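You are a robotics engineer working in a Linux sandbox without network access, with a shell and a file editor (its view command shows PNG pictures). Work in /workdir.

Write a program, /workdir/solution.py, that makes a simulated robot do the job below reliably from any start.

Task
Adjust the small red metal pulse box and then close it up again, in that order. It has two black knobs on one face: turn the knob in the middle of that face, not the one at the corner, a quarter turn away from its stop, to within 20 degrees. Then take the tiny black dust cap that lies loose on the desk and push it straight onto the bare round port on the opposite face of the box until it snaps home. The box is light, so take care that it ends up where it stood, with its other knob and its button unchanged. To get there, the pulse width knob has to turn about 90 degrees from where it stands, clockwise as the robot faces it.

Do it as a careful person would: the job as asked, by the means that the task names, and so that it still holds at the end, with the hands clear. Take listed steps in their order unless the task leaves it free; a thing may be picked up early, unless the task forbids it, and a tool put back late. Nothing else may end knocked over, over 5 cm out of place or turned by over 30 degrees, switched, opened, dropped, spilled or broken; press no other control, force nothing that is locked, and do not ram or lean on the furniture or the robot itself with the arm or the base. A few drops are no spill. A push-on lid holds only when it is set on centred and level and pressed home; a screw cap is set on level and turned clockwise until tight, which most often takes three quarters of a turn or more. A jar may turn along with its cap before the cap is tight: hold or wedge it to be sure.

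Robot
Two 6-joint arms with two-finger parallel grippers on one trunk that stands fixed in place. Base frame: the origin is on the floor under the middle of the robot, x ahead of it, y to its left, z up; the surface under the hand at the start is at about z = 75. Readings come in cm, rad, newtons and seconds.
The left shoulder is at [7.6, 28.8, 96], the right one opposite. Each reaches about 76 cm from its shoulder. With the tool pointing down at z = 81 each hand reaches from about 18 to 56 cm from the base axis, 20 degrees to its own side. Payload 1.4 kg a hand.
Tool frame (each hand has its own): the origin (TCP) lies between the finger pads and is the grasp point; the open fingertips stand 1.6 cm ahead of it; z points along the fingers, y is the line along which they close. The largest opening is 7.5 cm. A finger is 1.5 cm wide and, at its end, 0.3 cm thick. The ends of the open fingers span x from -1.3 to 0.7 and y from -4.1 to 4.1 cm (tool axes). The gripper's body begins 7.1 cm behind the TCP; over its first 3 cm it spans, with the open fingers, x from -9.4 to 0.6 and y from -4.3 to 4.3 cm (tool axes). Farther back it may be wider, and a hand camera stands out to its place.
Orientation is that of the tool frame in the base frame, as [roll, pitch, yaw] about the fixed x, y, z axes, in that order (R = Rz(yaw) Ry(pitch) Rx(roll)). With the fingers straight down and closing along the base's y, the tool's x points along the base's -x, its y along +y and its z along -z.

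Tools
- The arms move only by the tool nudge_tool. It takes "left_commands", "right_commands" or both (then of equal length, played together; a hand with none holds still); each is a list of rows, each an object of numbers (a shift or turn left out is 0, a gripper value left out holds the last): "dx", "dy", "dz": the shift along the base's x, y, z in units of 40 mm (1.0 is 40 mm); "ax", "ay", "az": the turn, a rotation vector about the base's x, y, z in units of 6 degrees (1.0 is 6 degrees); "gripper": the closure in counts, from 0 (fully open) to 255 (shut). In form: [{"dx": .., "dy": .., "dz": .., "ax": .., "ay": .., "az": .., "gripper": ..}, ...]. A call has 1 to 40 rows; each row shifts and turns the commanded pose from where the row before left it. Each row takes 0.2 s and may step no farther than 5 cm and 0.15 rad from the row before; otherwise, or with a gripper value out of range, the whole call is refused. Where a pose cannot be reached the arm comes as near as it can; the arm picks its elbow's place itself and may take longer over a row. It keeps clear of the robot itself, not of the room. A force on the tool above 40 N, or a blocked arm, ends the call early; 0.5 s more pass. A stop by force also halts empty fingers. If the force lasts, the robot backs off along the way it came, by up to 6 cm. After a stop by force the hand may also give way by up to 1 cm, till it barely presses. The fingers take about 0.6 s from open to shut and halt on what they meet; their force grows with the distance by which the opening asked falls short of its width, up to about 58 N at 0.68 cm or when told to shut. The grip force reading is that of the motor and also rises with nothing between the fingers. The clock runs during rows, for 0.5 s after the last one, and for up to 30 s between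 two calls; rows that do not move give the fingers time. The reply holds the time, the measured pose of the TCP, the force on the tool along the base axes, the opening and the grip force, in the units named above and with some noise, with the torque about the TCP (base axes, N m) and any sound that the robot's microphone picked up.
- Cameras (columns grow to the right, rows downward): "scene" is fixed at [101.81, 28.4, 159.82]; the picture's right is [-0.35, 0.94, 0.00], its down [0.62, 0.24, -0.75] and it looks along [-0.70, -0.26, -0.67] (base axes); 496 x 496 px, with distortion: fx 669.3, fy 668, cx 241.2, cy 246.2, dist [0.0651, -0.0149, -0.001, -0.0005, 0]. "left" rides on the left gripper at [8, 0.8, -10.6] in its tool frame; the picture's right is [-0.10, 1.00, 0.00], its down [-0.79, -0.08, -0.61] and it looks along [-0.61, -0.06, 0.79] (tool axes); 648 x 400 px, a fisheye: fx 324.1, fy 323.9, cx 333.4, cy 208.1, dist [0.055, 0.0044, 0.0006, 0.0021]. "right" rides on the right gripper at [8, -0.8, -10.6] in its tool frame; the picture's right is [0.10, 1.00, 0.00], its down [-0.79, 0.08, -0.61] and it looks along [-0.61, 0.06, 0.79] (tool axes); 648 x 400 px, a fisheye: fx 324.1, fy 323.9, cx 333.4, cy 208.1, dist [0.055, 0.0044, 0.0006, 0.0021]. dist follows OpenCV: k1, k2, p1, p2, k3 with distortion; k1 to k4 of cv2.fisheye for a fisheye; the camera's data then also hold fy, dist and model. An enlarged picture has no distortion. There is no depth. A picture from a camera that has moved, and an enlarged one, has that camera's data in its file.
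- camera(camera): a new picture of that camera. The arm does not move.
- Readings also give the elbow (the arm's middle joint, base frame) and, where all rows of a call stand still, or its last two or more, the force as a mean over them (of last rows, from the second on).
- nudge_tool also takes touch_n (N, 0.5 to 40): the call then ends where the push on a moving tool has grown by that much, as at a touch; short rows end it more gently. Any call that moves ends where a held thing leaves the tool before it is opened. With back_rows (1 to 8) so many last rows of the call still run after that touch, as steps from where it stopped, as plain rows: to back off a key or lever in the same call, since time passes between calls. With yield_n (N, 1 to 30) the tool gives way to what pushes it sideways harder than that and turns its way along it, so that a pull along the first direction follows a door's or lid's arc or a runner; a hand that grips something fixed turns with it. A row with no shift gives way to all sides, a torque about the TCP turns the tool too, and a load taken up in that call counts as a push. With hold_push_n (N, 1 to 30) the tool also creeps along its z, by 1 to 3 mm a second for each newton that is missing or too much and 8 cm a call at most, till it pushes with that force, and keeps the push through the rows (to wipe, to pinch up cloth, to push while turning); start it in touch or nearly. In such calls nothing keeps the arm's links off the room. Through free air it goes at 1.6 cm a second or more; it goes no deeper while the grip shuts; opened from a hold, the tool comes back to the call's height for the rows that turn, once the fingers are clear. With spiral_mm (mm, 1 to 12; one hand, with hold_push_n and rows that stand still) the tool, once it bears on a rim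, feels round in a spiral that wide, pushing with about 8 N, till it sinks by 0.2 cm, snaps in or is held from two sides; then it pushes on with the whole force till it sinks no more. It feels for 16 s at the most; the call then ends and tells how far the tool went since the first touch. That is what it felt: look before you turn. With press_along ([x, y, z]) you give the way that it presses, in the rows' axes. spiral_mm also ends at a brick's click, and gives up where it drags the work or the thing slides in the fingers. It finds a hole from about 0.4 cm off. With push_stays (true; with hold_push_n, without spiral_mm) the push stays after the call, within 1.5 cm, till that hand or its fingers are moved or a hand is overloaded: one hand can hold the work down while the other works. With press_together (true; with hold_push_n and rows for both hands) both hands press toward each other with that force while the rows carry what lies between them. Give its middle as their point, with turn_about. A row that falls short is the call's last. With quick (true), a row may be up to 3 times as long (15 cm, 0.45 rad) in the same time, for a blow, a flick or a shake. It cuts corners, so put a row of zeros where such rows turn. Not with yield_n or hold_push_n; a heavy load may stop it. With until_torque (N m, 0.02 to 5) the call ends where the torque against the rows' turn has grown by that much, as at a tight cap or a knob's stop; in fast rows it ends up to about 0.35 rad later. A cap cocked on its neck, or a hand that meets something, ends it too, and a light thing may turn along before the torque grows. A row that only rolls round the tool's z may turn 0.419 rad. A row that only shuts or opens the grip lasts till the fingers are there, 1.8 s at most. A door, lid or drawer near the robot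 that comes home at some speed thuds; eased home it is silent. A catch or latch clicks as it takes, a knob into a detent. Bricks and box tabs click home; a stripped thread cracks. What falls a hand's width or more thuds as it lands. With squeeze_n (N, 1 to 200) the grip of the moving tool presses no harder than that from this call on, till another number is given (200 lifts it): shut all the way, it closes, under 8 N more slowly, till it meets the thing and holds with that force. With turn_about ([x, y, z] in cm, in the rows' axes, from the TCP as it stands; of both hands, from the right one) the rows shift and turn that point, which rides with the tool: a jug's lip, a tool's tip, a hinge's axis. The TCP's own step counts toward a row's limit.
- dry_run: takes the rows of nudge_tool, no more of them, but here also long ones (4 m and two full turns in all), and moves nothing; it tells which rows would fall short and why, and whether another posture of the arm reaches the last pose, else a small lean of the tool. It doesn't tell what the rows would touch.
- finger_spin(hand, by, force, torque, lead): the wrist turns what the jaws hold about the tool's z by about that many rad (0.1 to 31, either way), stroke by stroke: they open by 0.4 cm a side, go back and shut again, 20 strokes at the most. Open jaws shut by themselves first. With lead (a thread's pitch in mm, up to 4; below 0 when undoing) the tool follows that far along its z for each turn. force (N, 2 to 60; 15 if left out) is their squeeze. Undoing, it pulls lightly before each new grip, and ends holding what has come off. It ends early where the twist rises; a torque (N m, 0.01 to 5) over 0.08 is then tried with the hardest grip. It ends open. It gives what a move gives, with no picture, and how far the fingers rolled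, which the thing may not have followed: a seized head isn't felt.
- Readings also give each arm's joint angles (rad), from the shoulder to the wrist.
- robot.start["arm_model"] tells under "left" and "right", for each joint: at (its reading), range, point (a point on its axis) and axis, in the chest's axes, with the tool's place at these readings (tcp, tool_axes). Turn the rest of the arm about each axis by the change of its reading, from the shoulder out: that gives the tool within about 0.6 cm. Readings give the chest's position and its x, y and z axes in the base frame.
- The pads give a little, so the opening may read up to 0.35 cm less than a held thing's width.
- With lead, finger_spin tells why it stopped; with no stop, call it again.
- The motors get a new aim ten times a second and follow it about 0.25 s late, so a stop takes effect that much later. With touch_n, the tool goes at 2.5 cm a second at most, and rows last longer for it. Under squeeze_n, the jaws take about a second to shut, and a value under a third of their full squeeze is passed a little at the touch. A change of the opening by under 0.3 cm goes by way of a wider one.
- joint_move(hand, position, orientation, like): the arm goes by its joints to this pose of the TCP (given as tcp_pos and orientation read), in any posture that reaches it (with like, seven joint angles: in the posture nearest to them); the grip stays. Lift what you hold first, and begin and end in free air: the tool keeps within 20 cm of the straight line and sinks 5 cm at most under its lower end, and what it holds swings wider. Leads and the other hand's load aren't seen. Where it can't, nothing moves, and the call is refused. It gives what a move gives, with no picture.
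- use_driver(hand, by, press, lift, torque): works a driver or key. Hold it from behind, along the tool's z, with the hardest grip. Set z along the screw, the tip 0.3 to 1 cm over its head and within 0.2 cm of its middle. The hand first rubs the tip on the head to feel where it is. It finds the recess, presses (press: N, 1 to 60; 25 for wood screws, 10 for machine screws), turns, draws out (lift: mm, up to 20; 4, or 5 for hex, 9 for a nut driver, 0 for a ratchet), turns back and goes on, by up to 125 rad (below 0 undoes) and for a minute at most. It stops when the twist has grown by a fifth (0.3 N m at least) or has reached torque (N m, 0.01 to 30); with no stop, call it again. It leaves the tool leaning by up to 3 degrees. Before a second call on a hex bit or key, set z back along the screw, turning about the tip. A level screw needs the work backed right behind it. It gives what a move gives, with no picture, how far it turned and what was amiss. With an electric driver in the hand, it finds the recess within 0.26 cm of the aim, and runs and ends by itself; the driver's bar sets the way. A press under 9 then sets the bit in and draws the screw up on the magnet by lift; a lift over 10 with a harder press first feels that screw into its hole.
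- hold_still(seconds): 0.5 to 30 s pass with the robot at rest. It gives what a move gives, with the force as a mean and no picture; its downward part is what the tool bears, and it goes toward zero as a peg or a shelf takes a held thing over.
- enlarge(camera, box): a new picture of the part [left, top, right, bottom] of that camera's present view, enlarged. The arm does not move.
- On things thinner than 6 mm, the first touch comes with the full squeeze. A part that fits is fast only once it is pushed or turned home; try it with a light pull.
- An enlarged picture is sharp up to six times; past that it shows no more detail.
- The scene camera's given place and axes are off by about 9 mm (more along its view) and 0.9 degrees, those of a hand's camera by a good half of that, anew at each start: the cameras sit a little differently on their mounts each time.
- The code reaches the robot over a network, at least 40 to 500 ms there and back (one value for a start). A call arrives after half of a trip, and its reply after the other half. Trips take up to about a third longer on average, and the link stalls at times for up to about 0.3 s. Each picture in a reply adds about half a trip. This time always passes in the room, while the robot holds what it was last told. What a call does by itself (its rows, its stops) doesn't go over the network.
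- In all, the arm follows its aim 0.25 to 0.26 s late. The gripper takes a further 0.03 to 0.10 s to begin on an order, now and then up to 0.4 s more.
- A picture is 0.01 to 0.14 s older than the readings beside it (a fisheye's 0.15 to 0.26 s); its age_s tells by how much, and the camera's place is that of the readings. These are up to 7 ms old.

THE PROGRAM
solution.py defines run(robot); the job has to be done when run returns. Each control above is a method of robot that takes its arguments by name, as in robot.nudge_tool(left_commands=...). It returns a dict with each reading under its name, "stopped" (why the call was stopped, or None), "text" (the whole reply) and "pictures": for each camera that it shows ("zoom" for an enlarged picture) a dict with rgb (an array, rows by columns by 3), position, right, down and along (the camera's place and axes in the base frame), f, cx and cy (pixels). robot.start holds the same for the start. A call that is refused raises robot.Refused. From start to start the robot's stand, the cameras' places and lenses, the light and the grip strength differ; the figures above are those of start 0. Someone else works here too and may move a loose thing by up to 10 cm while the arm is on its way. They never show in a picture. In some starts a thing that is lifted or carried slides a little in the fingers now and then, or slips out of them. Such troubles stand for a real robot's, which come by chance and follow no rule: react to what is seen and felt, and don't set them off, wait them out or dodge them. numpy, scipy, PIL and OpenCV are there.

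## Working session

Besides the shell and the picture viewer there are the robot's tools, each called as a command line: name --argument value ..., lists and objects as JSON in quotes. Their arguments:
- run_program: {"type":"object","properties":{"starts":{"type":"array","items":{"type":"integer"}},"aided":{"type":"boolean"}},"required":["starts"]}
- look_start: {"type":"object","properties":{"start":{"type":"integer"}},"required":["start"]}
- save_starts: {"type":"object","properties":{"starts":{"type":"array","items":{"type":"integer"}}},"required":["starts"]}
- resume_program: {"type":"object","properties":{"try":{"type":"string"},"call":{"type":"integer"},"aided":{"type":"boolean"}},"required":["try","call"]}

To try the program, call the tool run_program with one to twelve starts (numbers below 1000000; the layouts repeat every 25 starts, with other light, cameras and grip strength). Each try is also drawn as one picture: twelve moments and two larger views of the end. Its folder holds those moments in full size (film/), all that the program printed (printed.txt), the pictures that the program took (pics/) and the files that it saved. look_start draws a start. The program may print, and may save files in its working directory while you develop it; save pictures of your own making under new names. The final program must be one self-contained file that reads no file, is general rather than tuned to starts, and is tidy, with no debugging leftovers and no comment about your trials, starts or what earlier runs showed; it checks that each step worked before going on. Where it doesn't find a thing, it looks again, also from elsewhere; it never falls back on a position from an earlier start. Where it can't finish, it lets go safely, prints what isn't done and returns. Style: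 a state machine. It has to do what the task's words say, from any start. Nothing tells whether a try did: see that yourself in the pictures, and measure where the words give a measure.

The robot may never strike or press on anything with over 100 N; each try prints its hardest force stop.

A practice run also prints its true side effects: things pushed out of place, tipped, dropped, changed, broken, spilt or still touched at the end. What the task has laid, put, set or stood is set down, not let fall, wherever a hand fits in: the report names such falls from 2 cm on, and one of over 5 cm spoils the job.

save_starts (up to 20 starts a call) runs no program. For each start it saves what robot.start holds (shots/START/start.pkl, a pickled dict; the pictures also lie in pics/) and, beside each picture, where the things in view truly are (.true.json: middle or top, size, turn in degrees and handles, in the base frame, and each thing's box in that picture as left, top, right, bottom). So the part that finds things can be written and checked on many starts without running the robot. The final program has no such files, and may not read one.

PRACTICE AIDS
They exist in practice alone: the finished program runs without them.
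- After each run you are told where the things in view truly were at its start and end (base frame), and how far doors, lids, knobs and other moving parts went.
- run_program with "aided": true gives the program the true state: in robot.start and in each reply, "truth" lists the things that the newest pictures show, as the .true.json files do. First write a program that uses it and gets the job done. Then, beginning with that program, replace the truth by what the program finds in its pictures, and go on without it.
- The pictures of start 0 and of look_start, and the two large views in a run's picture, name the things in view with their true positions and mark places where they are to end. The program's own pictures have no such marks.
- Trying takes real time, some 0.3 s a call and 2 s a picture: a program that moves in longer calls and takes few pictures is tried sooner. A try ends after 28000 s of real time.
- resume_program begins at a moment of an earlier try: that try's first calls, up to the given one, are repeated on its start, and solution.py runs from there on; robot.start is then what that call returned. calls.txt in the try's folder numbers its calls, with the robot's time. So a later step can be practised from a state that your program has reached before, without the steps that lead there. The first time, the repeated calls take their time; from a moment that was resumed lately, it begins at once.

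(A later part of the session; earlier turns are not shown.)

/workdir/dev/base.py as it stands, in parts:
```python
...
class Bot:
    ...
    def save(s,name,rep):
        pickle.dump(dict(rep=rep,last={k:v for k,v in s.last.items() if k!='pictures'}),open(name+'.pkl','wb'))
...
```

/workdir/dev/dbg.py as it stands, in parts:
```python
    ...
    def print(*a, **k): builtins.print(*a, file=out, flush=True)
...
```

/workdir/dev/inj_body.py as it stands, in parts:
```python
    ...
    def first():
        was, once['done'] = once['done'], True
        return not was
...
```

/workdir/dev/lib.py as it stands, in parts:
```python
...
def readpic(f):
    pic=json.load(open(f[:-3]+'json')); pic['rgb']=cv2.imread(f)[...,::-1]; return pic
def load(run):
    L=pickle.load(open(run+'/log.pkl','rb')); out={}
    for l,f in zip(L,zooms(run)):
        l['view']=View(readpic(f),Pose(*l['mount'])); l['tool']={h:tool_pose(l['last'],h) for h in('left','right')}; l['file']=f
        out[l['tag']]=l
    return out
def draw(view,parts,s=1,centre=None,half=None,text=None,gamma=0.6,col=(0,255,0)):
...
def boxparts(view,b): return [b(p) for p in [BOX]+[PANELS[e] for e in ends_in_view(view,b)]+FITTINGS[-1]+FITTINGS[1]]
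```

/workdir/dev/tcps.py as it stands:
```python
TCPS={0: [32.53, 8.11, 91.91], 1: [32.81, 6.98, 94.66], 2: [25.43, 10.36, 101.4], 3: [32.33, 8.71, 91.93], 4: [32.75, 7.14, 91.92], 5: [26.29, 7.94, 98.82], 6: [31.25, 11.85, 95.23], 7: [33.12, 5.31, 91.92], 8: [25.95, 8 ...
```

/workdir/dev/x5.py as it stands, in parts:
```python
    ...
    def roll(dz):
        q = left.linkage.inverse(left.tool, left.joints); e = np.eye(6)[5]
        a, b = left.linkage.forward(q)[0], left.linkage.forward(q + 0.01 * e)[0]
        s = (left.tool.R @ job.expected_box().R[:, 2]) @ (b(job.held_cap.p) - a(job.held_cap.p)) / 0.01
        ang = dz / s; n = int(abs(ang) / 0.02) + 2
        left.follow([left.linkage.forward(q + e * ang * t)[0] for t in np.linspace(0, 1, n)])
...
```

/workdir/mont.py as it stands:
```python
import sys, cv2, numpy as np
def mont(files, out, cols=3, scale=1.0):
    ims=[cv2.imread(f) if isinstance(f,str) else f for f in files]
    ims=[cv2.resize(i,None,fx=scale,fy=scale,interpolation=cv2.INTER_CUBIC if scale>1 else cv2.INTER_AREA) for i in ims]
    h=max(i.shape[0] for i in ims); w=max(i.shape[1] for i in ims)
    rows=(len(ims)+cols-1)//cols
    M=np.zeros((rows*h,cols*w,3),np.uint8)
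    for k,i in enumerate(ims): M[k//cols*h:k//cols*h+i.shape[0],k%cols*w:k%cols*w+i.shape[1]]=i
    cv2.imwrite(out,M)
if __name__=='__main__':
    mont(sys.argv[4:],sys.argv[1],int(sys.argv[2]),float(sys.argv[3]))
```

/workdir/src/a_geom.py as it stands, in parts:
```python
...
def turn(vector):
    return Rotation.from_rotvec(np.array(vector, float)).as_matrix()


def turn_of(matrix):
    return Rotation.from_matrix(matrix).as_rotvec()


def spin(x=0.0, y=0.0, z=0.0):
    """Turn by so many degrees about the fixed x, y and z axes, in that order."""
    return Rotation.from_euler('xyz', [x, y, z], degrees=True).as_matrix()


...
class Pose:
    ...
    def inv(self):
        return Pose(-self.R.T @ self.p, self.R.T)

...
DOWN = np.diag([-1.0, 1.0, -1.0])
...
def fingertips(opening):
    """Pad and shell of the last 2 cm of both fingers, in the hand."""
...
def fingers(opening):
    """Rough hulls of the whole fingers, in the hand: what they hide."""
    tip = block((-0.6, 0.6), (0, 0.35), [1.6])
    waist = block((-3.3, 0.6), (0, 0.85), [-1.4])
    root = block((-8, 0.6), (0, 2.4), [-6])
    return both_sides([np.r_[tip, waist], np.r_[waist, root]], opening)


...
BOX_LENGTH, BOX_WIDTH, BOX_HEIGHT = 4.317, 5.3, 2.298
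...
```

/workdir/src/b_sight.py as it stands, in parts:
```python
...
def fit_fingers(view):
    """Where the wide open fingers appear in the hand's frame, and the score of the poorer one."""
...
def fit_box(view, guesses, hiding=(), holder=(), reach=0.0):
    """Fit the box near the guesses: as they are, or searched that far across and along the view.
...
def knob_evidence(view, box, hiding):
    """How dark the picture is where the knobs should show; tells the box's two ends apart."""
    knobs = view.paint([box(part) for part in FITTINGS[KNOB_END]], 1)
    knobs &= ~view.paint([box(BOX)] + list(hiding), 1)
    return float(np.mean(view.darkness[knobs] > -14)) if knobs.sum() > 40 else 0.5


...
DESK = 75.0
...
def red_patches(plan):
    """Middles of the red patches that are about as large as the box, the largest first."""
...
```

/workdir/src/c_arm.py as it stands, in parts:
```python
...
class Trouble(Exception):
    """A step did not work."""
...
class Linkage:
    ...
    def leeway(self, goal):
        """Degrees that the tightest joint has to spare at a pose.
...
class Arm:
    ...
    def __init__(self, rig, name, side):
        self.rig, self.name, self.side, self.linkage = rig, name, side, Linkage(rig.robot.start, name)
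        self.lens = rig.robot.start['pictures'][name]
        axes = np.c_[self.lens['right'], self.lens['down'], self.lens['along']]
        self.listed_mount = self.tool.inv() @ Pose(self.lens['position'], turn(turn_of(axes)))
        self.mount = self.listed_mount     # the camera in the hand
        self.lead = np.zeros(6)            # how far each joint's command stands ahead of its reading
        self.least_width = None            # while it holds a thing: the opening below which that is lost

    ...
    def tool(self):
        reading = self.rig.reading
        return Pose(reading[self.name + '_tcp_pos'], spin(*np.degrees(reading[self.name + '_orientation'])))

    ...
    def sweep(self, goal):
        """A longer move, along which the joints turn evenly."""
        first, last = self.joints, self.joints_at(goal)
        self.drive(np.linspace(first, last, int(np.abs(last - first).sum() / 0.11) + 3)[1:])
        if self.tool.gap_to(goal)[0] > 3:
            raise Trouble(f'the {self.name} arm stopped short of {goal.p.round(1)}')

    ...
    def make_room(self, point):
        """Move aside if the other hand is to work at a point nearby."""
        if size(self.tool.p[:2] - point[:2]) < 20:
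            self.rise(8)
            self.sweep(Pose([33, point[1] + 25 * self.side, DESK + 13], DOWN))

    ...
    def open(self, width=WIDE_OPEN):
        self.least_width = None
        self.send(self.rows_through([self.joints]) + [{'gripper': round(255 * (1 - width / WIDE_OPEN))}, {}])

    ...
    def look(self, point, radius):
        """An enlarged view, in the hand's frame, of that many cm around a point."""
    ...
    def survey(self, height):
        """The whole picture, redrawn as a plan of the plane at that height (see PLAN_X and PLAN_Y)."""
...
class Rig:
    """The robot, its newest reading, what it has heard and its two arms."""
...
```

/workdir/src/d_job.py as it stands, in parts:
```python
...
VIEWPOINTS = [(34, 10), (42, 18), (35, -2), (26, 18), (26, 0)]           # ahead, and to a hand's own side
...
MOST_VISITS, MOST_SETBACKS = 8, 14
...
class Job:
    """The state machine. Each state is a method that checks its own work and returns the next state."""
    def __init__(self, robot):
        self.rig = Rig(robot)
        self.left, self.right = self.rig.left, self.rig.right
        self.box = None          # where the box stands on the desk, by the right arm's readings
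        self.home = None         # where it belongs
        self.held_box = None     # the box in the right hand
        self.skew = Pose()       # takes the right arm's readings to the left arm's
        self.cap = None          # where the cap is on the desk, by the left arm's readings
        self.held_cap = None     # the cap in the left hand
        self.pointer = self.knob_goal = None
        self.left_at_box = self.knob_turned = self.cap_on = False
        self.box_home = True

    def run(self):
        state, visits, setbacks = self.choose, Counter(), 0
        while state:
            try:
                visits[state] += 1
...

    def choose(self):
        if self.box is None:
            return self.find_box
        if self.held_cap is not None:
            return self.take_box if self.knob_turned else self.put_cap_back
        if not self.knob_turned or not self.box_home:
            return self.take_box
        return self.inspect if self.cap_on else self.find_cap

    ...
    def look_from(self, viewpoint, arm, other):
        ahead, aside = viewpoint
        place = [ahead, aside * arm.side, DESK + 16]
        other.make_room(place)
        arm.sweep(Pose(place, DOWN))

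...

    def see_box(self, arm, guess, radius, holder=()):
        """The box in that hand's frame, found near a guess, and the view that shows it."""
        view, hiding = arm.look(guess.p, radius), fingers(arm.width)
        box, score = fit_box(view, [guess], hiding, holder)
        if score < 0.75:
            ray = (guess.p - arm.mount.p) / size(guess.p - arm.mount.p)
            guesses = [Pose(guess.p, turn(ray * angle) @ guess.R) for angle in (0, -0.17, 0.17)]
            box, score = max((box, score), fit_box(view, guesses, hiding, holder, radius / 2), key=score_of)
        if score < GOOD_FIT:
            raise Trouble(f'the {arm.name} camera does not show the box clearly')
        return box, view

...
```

View /workdir/runs/025_start104/film.png

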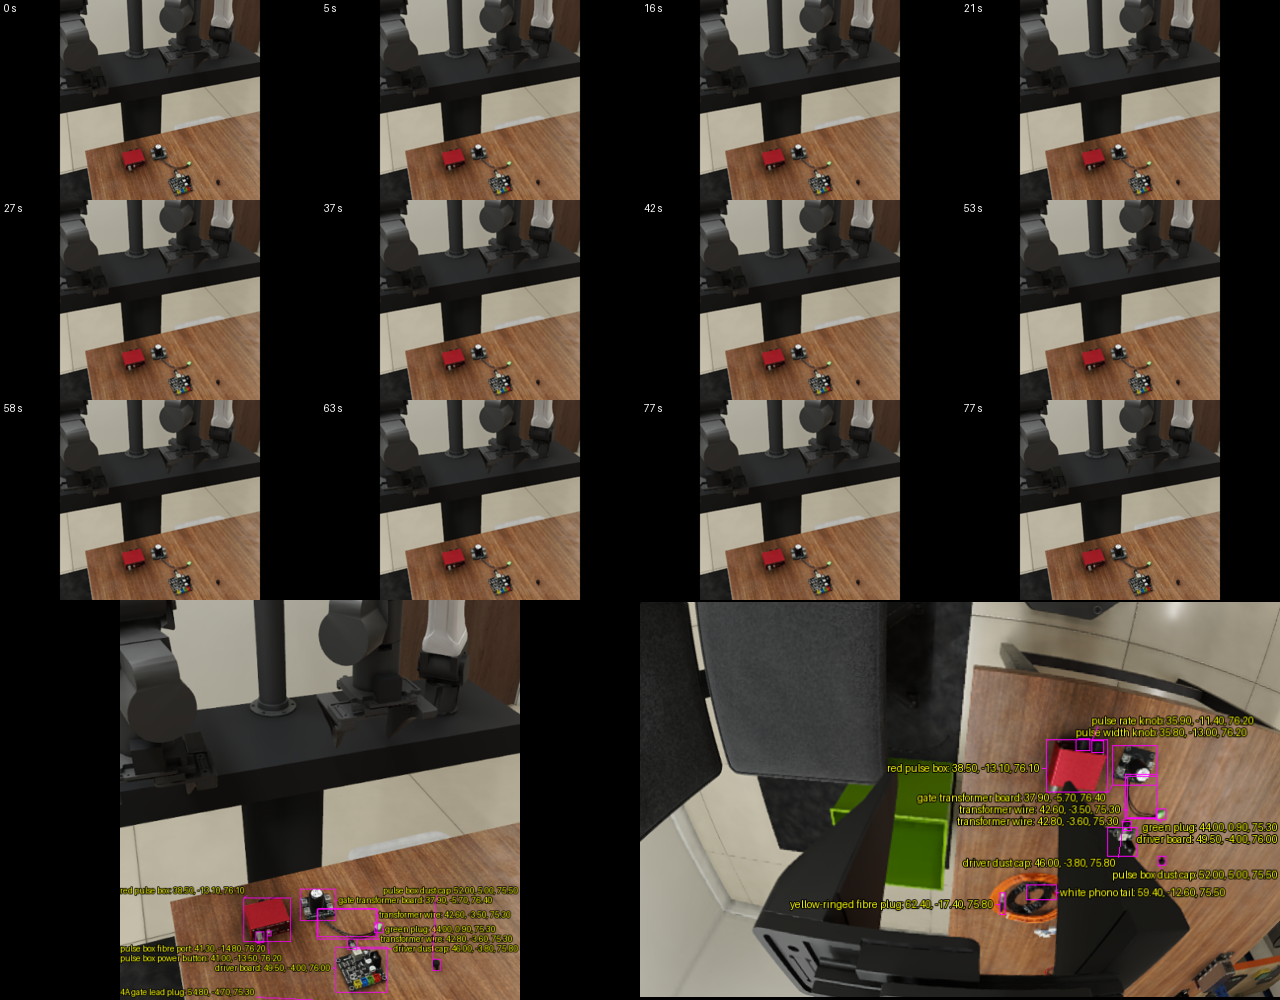

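```bash
cd /workdir; ls dev; cat ov.py | head -60; python - <<'E'
from PIL import Image
import glob
ims=[Image.open(f) for f in ['runs/025_start104/pics/002_zoom.png']+['runs/025_start111/pics/%03d_zoom.png'%k for k in (6,17,20,22,25,27,30)]]
print([i.size for i in ims])
W=400
out=Image.new('RGB',(W*4,W*2))
for k,i in enumerate(ims): out.paste(i.resize((W,W)),(k%4*W,k//4*W))
out.save('/tmp/m.png')
E
```

```text
base.py
bundle.py
capcands.py
capv.py
dbg.py
e1.py
e2.py
e3.py
e4.py
e5.py
e6.py
e7.py
inj_body.py
jam.py
lib.py
load.py
pick.py
plot.py
reach.py
reach2.py
slides.py
steps.py
steps2.py
steps3.py
t1.py
t2.py
t3.py
t4.py
tcps.py
vis.py
x1.py
x2.py
x3.py
x4.py
x5.py
x6.py
# ov.py run first last [cols scale] : overlays of logged fits
exec(open('/workdir/dev/lib.py').read())
run=glob.glob('/workdir/runs/'+sys.argv[1]+'*')[-1]; L=load(run); ims=[]
sel=[int(x) for x in sys.argv[2].split(',')] if '-' not in sys.argv[2] else range(int(sys.argv[2].split('-')[0]),int(sys.argv[2].split('-')[1])+1)
for t,l in L.items():
    if t not in sel: continue
    v=l['view']; parts=[]; txt=f"{t} {l['h']}"
    for kind in('box','cap','fin'):
        f=[x for x in l['fits'] if x[0]==kind]
        if f:
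            _,p,R,s=max(f,key=lambda x:x[3]); b=Pose(p,R); txt+=f' {kind} {s:.2f}'
            parts+=[b(x) for x in {'box':[BOX]+[PANELS[e] for e in ends_in_view(v,b)]+sum([FITTINGS[e] for e in ends_in_view(v,b)],[]),'cap':CAP,'fin':fingertips(7.5)}[kind]]
    ims.append(draw(v,[] if 'raw' in sys.argv else parts,text=txt))
mont(ims,'/workdir/v/a.png',int(sys.argv[3]) if len(sys.argv)>3 else 5,float(sys.argv[4]) if len(sys.argv)>4 else 0.55)
[(648, 648), (648, 648), (648, 648), (648, 648), (648, 648), (648, 648), (648, 648), (648, 648)]
```

View /tmp/m.png

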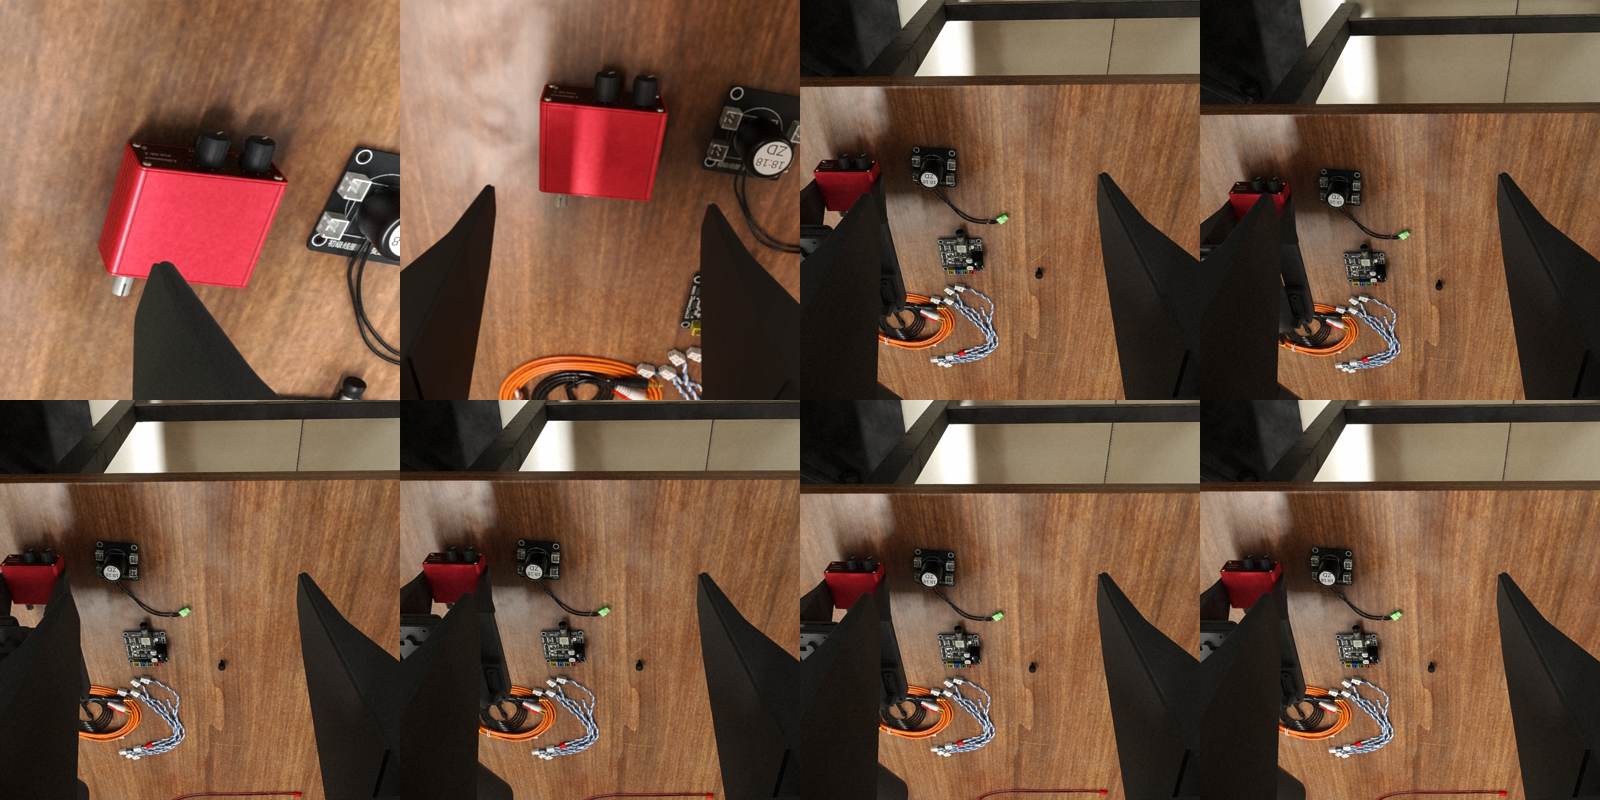

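```bash
cd /workdir
cp -r src src_v4; cat dev/lib.py; cat dev/dbg.py; cat runs/025_start104/pics/002_zoom.json; echo; cat runs/025_start104/pics/000_right.json; ls shots | head -50
```

```text
import glob,pickle,json,sys
for f in sorted(glob.glob('/workdir/src/[abc]_*.py')): exec(compile(open(f).read(),f,'exec'))
sys.path.insert(0,'/workdir')
from mont import mont
np.set_printoptions(precision=3,suppress=True,linewidth=200)
Pose.__repr__=lambda s:f'<{s.p.round(2)} {np.degrees(turn_of(s.R)).round(1)}>'
def tool_pose(rep,h): return Pose(rep[h+'_tcp_pos'],Rotation.from_euler('xyz',rep[h+'_orientation']).as_matrix())
def zooms(run): return sorted(glob.glob(run+'/pics/*_zoom.png'),key=lambda f:int(f.split('/')[-1].split('_')[0]))
def readpic(f):
    pic=json.load(open(f[:-3]+'json')); pic['rgb']=cv2.imread(f)[...,::-1]; return pic
def load(run):
    L=pickle.load(open(run+'/log.pkl','rb')); out={}
    for l,f in zip(L,zooms(run)):
        l['view']=View(readpic(f),Pose(*l['mount'])); l['tool']={h:tool_pose(l['last'],h) for h in('left','right')}; l['file']=f
        out[l['tag']]=l
    return out
def draw(view,parts,s=1,centre=None,half=None,text=None,gamma=0.6,col=(0,255,0)):
    im=(255*(view.rgb[...,::-1]/255)**gamma).astype('u1').copy()
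    if s!=1: im=cv2.resize(im,None,fx=s,fy=s,interpolation=cv2.INTER_CUBIC)
    for P in parts:
        cv2.polylines(im,[cv2.convexHull(np.clip(((view.project(P)+.5)*s-.5)*16,-1e6,1e6).astype(np.int32))],True,col,1,cv2.LINE_AA,4)
    if centre is not None:
        c=np.clip(view.project(np.array(centre,float))*s,0,648*s).astype(int); im=cv2.copyMakeBorder(im,half,half,half,half,0)[c[1]:c[1]+2*half,c[0]:c[0]+2*half].copy()
    if text: cv2.putText(im,text,(4,18),0,0.55,(0,255,255),1,cv2.LINE_AA)
    return im
def boxparts(view,b): return [b(p) for p in [BOX]+[PANELS[e] for e in ends_in_view(view,b)]+FITTINGS[-1]+FITTINGS[1]]


# ======== development only: logging
import builtins, pickle, traceback
np.set_printoptions(precision=2, suppress=True, linewidth=200)
Pose.__repr__ = lambda s: f'<{s.p.round(2)} {np.degrees(turn_of(s.R)).round(1)}>'
_run = run
def run(robot):
    global print, fit_box, fit_cap, fit_fingers
    out = open('out.txt', 'w'); LOG = []; S = dict(n=0, rig=None, calls=0)
    def print(*a, **k): builtins.print(*a, file=out, flush=True)
    def truth(rep):
        o = ''
        for t in rep.get('truth') or []:
            if t['name'] in ('red pulse box', 'pulse box dust cap'): o += f" {t['name'][-3:]}{t['centre']} y{t.get('yaw')} t{t.get('tilt')}"
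            if 'knob' in t['name']: o += f" {t['name'][6:10]}={t.get('now')}"
        return o
    _call, _look, _survey = Rig.move, Arm.look, Arm.survey
    def call(self, **a):
        mover = self.left if 'left_commands' in a else self.right
        S['calls'] += 1
        try: return _call(self, **a)
        finally:
            r = self.reading; h = mover.name; rows = a.get(h + '_commands', [])
            extra = [l for l in r['text'].split('\n') if not l.startswith(('time', 'left_', 'right_', 'chest', 'left j', 'right j'))]
            opt = {k: v for k, v in a.items() if not k.endswith('_commands')}
            g = [x['gripper'] for x in rows if 'gripper' in x][:1]
            print(f"      .{S['calls']} t{r['time']:.0f} {h[0]} n{len(rows)} {np.array(r[h + '_tcp_pos'])} F{r[h + '_ft_force']} w{r[h + '_width']} g{r[h + '_grip_force']} q{np.degrees(mover.joints).round().astype(int)}", opt or '', g or '', ' | '.join(extra)[:600])
    def note(self, kind):
        r = self.rig.reading; S['calls'] += 1
        LOG.append(dict(tag=S['calls'], h=self.name, kind=kind, last={k: v for k, v in r.items() if k not in ('pictures', 'truth')}, mount=(self.mount.p, self.mount.R), fits=[],
                        where=[f.name for f in traceback.extract_stack()[-6:-2]]))
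    class Spy:
        def __getattr__(s, k): return getattr(robot, k)
        def enlarge(s, **a):
            S['rep'] = robot.enlarge(**a); return S['rep']
    def look(self, point, radius):
        v = _look(self, point, radius); note(self, 'zoom'); LOG[-1]['truth'] = S['rep'].get('truth')
        print(f"   look {S['calls']} {self.name} {'/'.join(LOG[-1]['where'][-3:])}", truth(S['rep']), *[l for l in S['rep']['text'].split('\n') if 'heard' in l]); return v
    def survey(self, height):
        S['calls'] += 1; print('   survey', S['calls'], self.name); return _survey(self, height)
    Rig.move, Arm.look, Arm.survey = call, look, survey
    def spy(f, kind):
        def g(*a, **k):
            p, s = f(*a, **k); LOG[-1]['fits'].append((kind, p.p, p.R, s))
            if kind != 'cap' or s >= max(x[3] for x in LOG[-1]['fits'] if x[0] == 'cap'): print('    ', kind, p.inv() if kind == 'box' else p, round(s, 2))
            return p, s
        return g
    keep = fit_box, fit_cap, fit_fingers
    fit_box, fit_cap, fit_fingers = spy(fit_box, 'box'), spy(fit_cap, 'cap'), spy(fit_fingers, 'fin')
    try: _run(Spy())
    except Exception: print(traceback.format_exc()); builtins.print(traceback.format_exc()[-300:])
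    finally:
        pickle.dump(LOG, open('log.pkl', 'wb')); Rig.move, Arm.look, Arm.survey = _call, _look, _survey; fit_box, fit_cap, fit_fingers = keep
{"position": [23.56, -24.65, 105.86], "right": [-0.0956, 0.9954, 0.0089], "down": [0.7813, 0.0695, 0.6204], "along": [0.6169, 0.0663, -0.7842], "f": 1462.1, "cx": -202.7, "cy": 547.9, "age_s": 0.182}
{"position": [23.55, -24.65, 105.86], "right": [-0.0956, 0.9954, 0.0088], "down": [0.7814, 0.0696, 0.6203], "along": [0.6168, 0.0662, -0.7843], "f": 324.1, "cx": 333.4, "cy": 208.1, "fy": 323.9, "dist": [0.055, 0.0044, 0.0006, 0.0021], "model": "fisheye", "age_s": 0.179}0
1
10
11
12
13
14
15
16
17
18
19
2
20
21
22
23
24
25
26
27
28
29
3
4
5
6
7
8
9
```

save_starts --starts '[104,111]'

```text
shots/104: start.pkl, pics/000_scene.true.json, pics/000_right.true.json, pics/000_left.true.json
shots/111: start.pkl, pics/000_scene.true.json, pics/000_right.true.json, pics/000_left.true.json
```

```bash
cd /workdir && cat > dev/f104.py <<'E'
exec(open('/workdir/dev/lib.py').read())
class R:
    start=pickle.load(open('/workdir/shots/104/start.pkl','rb'))
    class Refused(Exception): pass
    def camera(s,camera): return {'pictures':{camera:s.start['pictures'][camera]},'text':''}
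    def enlarge(s,**a): print(a); return {'pictures':{'zoom':readpic('/workdir/runs/025_start104/pics/002_zoom.png')},'text':''}
rig=Rig(R()); right=rig.right
ims=[]
for xy in red_patches(right.survey(DESK+2))[:1]:
    print(xy)
    to_hand = right.tool.inv()
    guesses = [to_hand @ Pose([*xy, DESK + BOX_HEIGHT / 2], spin(z=yaw)) for yaw in range(0, 180, 15)]
    view, hiding = right.look(guesses[0].p, 7), fingers(right.width)
    box, score = fit_box(view, guesses, hiding, reach=3)
    print(right.tool@box,score)
    for way in (box, box @ Pose(R=spin(z=180))):
        b,s=fit_box(view,[way],hiding)
        print(knob_evidence(view,way,hiding),right.tool@b,s,knob_evidence(view,b,hiding))
        ims.append(draw(view,boxparts(view,way)+hiding))
mont(ims,'/workdir/v/a.png',2,1)
E
python dev/f104.py
```

```text
[ 39.8 -11.1]
{'camera': 'right', 'box': [378, 102, 502, 226]}
<[ 39.36 -11.35  77.18] [ 2.3 -3.  -0.4]> 0.859465479850769
0.992707672796449 <[ 39.36 -11.35  77.18] [ 2.3 -3.  -0.4]> 0.859465479850769 0.992707672796449
1.0 <[ 39.37 -11.34  77.18] [ -4.7  -3.6 179.5]> 0.8157660961151123 1.0
```

View /workdir/v/a.png

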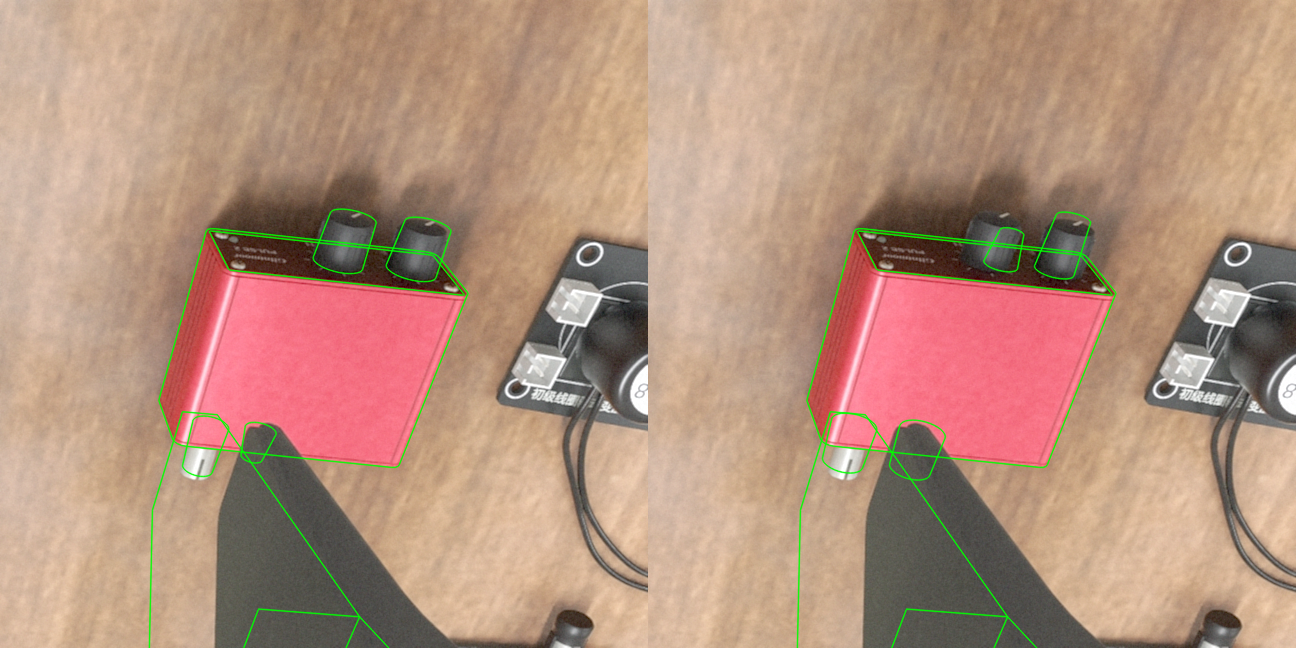

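```bash
cd /workdir && cat build.sh sum.sh inj.sh; grep -n "#DEV" src/*.py | cut -c1-170; grep -h " fin " runs/024_*/out.txt runs/021_*/out.txt | awk '{print $NF}' | sort | uniq -c | tr '\n' ';'; grep -n "calibrate\|look_from\|VIEWPOINTS\|setbacks" src/*.py dev/inj_body.py
```

```text
#!/bin/sh
# build.sh [dbg [extra.py]]
cd /workdir
if [ "$1" = dbg ]; then cat src/[a-d]_*.py $2 dev/dbg.py > solution.py; else cat src/[a-d]_*.py | grep -v '#DEV$' > solution.py; fi
python -m py_compile solution.py && wc -l solution.py
#!/bin/sh
for d in /workdir/runs/$1*; do echo "== $(basename $d) steps $(grep -c '^port' $d/out.txt) att $(grep -c 'push_cap/see_held_cap' $d/out.txt) tilt $(grep '^port' $d/out.txt | sed -e 's/.*\[\(.*\)\].*/\1/' | awk '{t=sqrt($1*$1+$2*$2); if(t>m)m=t} END{printf "%.1f", m}') shove $(grep '^port' $d/out.txt | awk '{if($NF>m)m=$NF} END{print m}') knob $(grep -c '^knob miss' $d/out.txt) cap $(grep -c '^cap miss' $d/out.txt) | $(grep -E 'INJECT|Setback|^inspect|Not done|Traceback|Error|The knob' $d/out.txt | sed -e 's/\(0\.[0-9][0-9]\)[0-9]*/\1/' -e 's/The knob is turned.*/DONE/' -e 's/Setback: //' | uniq -c | sed -e 's/^ *1 //' -e 's/^ *//' | tr '\n' ';')"; done
#!/bin/sh
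# inj.sh "PLAN dict"
cd /workdir; (cat dev/tcps.py; echo "PLAN=$1"; cat dev/inj_body.py) > /tmp/inj.py; ./build.sh dbg /tmp/inj.py
src/d_job.py:108:        print('inspect', score)  #DEV
src/d_job.py:261:        print('stage', Rotation.from_matrix(stage.R).as_euler('xyz', degrees=True), round(leeway(stage)), round(self.right.linkage.leeway(stage @ self.he
src/d_job.py:286:        print('put', round(distance, 2), round(angle, 1))  #DEV
src/d_job.py:305:        print('pointer', self.pointer)  #DEV
src/d_job.py:321:            print('knob miss', miss)  #DEV
src/d_job.py:396:        print('attitude', Rotation.from_matrix(attitude @ DOWN).as_euler('xyz', degrees=True), merit(attitude))  #DEV
src/d_job.py:408:            print('cap miss', round(ahead, 2), aside)  #DEV
src/d_job.py:422:        print('settling', settling[:3])  #DEV
src/d_job.py:455:            print('port', round(gap, 2), np.array(aside), np.degrees(cap.R[1:, 0]), round(self.right.tool.gap_to(holder)[0], 2))  #DEV
src/d_job.py:478:        print('seated', self.presented_box().inv()(self.held_cap.p) - PORT)  #DEV
      1 0.5;      1 0.52;      1 0.56;      1 0.62;      1 0.74;      2 0.76;      2 0.8;      1 0.83;      2 0.84;      1 0.85;      2 0.86;      2 0.88;      3 0.89;      1 0.9;      2 0.91;      1 0.93;      2 0.96;      1 0.97;      2 0.98;      3 0.99;      8 1.0;src/d_job.py:14:VIEWPOINTS = [(34, 10), (42, 18), (35, -2), (26, 18), (26, 0)]           # ahead, and to a hand's own side
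src/d_job.py:48:        state, visits, setbacks = self.choose, Counter(), 0
src/d_job.py:58:                setbacks += 1
src/d_job.py:59:                state = self.regroup if setbacks <= MOST_SETBACKS else self.give_up
src/d_job.py:117:    def look_from(self, viewpoint, arm, other):
src/d_job.py:123:    def calibrate(self, arm):
src/d_job.py:209:        for viewpoint in [None] + VIEWPOINTS:
src/d_job.py:211:                self.look_from(viewpoint, right, self.left)
src/d_job.py:228:        self.calibrate(right)
src/d_job.py:295:        self.calibrate(self.left)
src/d_job.py:375:        for viewpoint in VIEWPOINTS:
src/d_job.py:376:            self.look_from(viewpoint, left, self.right)
```

```bash
cd /workdir && python - <<'E'
p='src/d_job.py'; s=open(p).read()
def rep(a,b):
    global s
    assert s.count(a)==1,(a,s.count(a)); s=s.replace(a,b)
rep("""        self.box_home = True

    def run(self):
        state, visits, setbacks = self.choose, Counter(), 0
""","""        self.box_home = True
        self.setbacks = 0

    def run(self):
        state, visits = self.choose, Counter()
""")
rep("""                setbacks += 1
                state = self.regroup if setbacks <= MOST_SETBACKS else self.give_up
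""","""                self.setbacks += 1
                state = self.regroup if self.setbacks <= MOST_SETBACKS else self.give_up
""")
rep("""    def choose(self):
        if self.box is None:
""","""    def choose(self):
        if not (self.left.calibrated and self.right.calibrated):
            return self.calibrate
        if self.box is None:
""")
a=s.index("    def look_from(self"); b=s.index("    def see_box(self")
s=s[:a]+'''    def viewpoints(self, arm):
        """Take a hand to one place after another to look from. After each setback another place comes first."""
        for ahead, aside in np.roll(VIEWPOINTS, -self.setbacks, axis=0):
            place = [ahead, aside * arm.side, DESK + 16]
            (self.right if arm is self.left else self.left).make_room(place)
            arm.sweep(Pose(place, DOWN))
            yield place

    def calibrate(self):
        """Correct one camera's listed place by where it sees its own fingertips."""
        arm = self.right if self.left.calibrated else self.left
        arm.open()
        for _ in self.viewpoints(arm):
            offset, score = fit_fingers(arm.look([0, 0, 1], 6))
            if score > 0.7:
                arm.mount, arm.calibrated = offset.inv() @ arm.mount, True
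                return self.choose
        raise Trouble(f'the {arm.name} camera does not show its fingertips clearly')

'''+s[b:]
rep("""        for viewpoint in [None] + VIEWPOINTS:
            if viewpoint:
                self.look_from(viewpoint, right, self.left)
""","""        for _ in self.viewpoints(right):
""")
rep("""                box, score = fit_box(view, guesses, hiding, reach=3)
                box = max(box, box @ Pose(R=spin(z=180)), key=lambda way: knob_evidence(view, way, hiding))
                box, score = fit_box(view, [box], hiding)
                if score > 0.6:
""","""                box, _ = fit_box(view, guesses, hiding, reach=3)
                turned = box @ Pose(R=spin(z=180))
                lead = knob_evidence(view, box, hiding) - knob_evidence(view, turned, hiding)
                box, score = fit_box(view, [box if lead > 0 else turned], hiding)
                print('lead', lead, right.tool @ box)  #DEV
                if score > 0.6 and abs(lead) > 0.25:
""")
rep("        self.calibrate(right)\n","")
rep("        self.calibrate(self.left)\n","")
rep("""        for viewpoint in VIEWPOINTS:
            self.look_from(viewpoint, left, self.right)
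""","""        for _ in self.viewpoints(left):
""")
open(p,'w').write(s)
p='src/c_arm.py'; s=open(p).read()
rep("""        self.listed_mount = self.tool.inv() @ Pose(self.lens['position'], turn(turn_of(axes)))
        self.mount = self.listed_mount     # the camera in the hand
""","""        self.mount = self.tool.inv() @ Pose(self.lens['position'], turn(turn_of(axes)))     # the camera in the hand
        self.calibrated = False
""")
open(p,'w').write(s)
E
grep -rn listed_mount src dev/inj_body.py dev/dbg.py
cat > /tmp/exp.py <<'E'

def run(robot):
    job=Job(robot)
    for arm in (job.left, job.right):
        arm.open(); fits=[]
        for place in job.viewpoints(arm):
            offset, score = fit_fingers(arm.look([0,0,1],6)); fits.append((offset,score))
            print('CAL',arm.name,place,offset.p,round(score,2),round(arm.linkage.leeway(Pose(place,DOWN))))
        arm.mount=max(fits,key=score_of)[0].inv()@arm.mount
    right=job.right
    for place in job.viewpoints(right):
        pat=red_patches(right.survey(DESK+2))[:3]
        print('PATCH',place,pat)
        for xy in pat:
            to_hand = right.tool.inv()
            guesses = [to_hand @ Pose([*xy, DESK + BOX_HEIGHT / 2], spin(z=yaw)) for yaw in range(0, 180, 15)]
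            view, hiding = right.look(guesses[0].p, 7), fingers(right.width)
            box, _ = fit_box(view, guesses, hiding, reach=3)
            turned = box @ Pose(R=spin(z=180))
            e=knob_evidence(view, box, hiding), knob_evidence(view, turned, hiding)
            box, score = fit_box(view, [box if e[0] > e[1] else turned], hiding)
            print('BOX',place,np.array(e),right.tool@box,round(score,2))
E
./build.sh dbg /tmp/exp.py
```

```text
1188 solution.py
```

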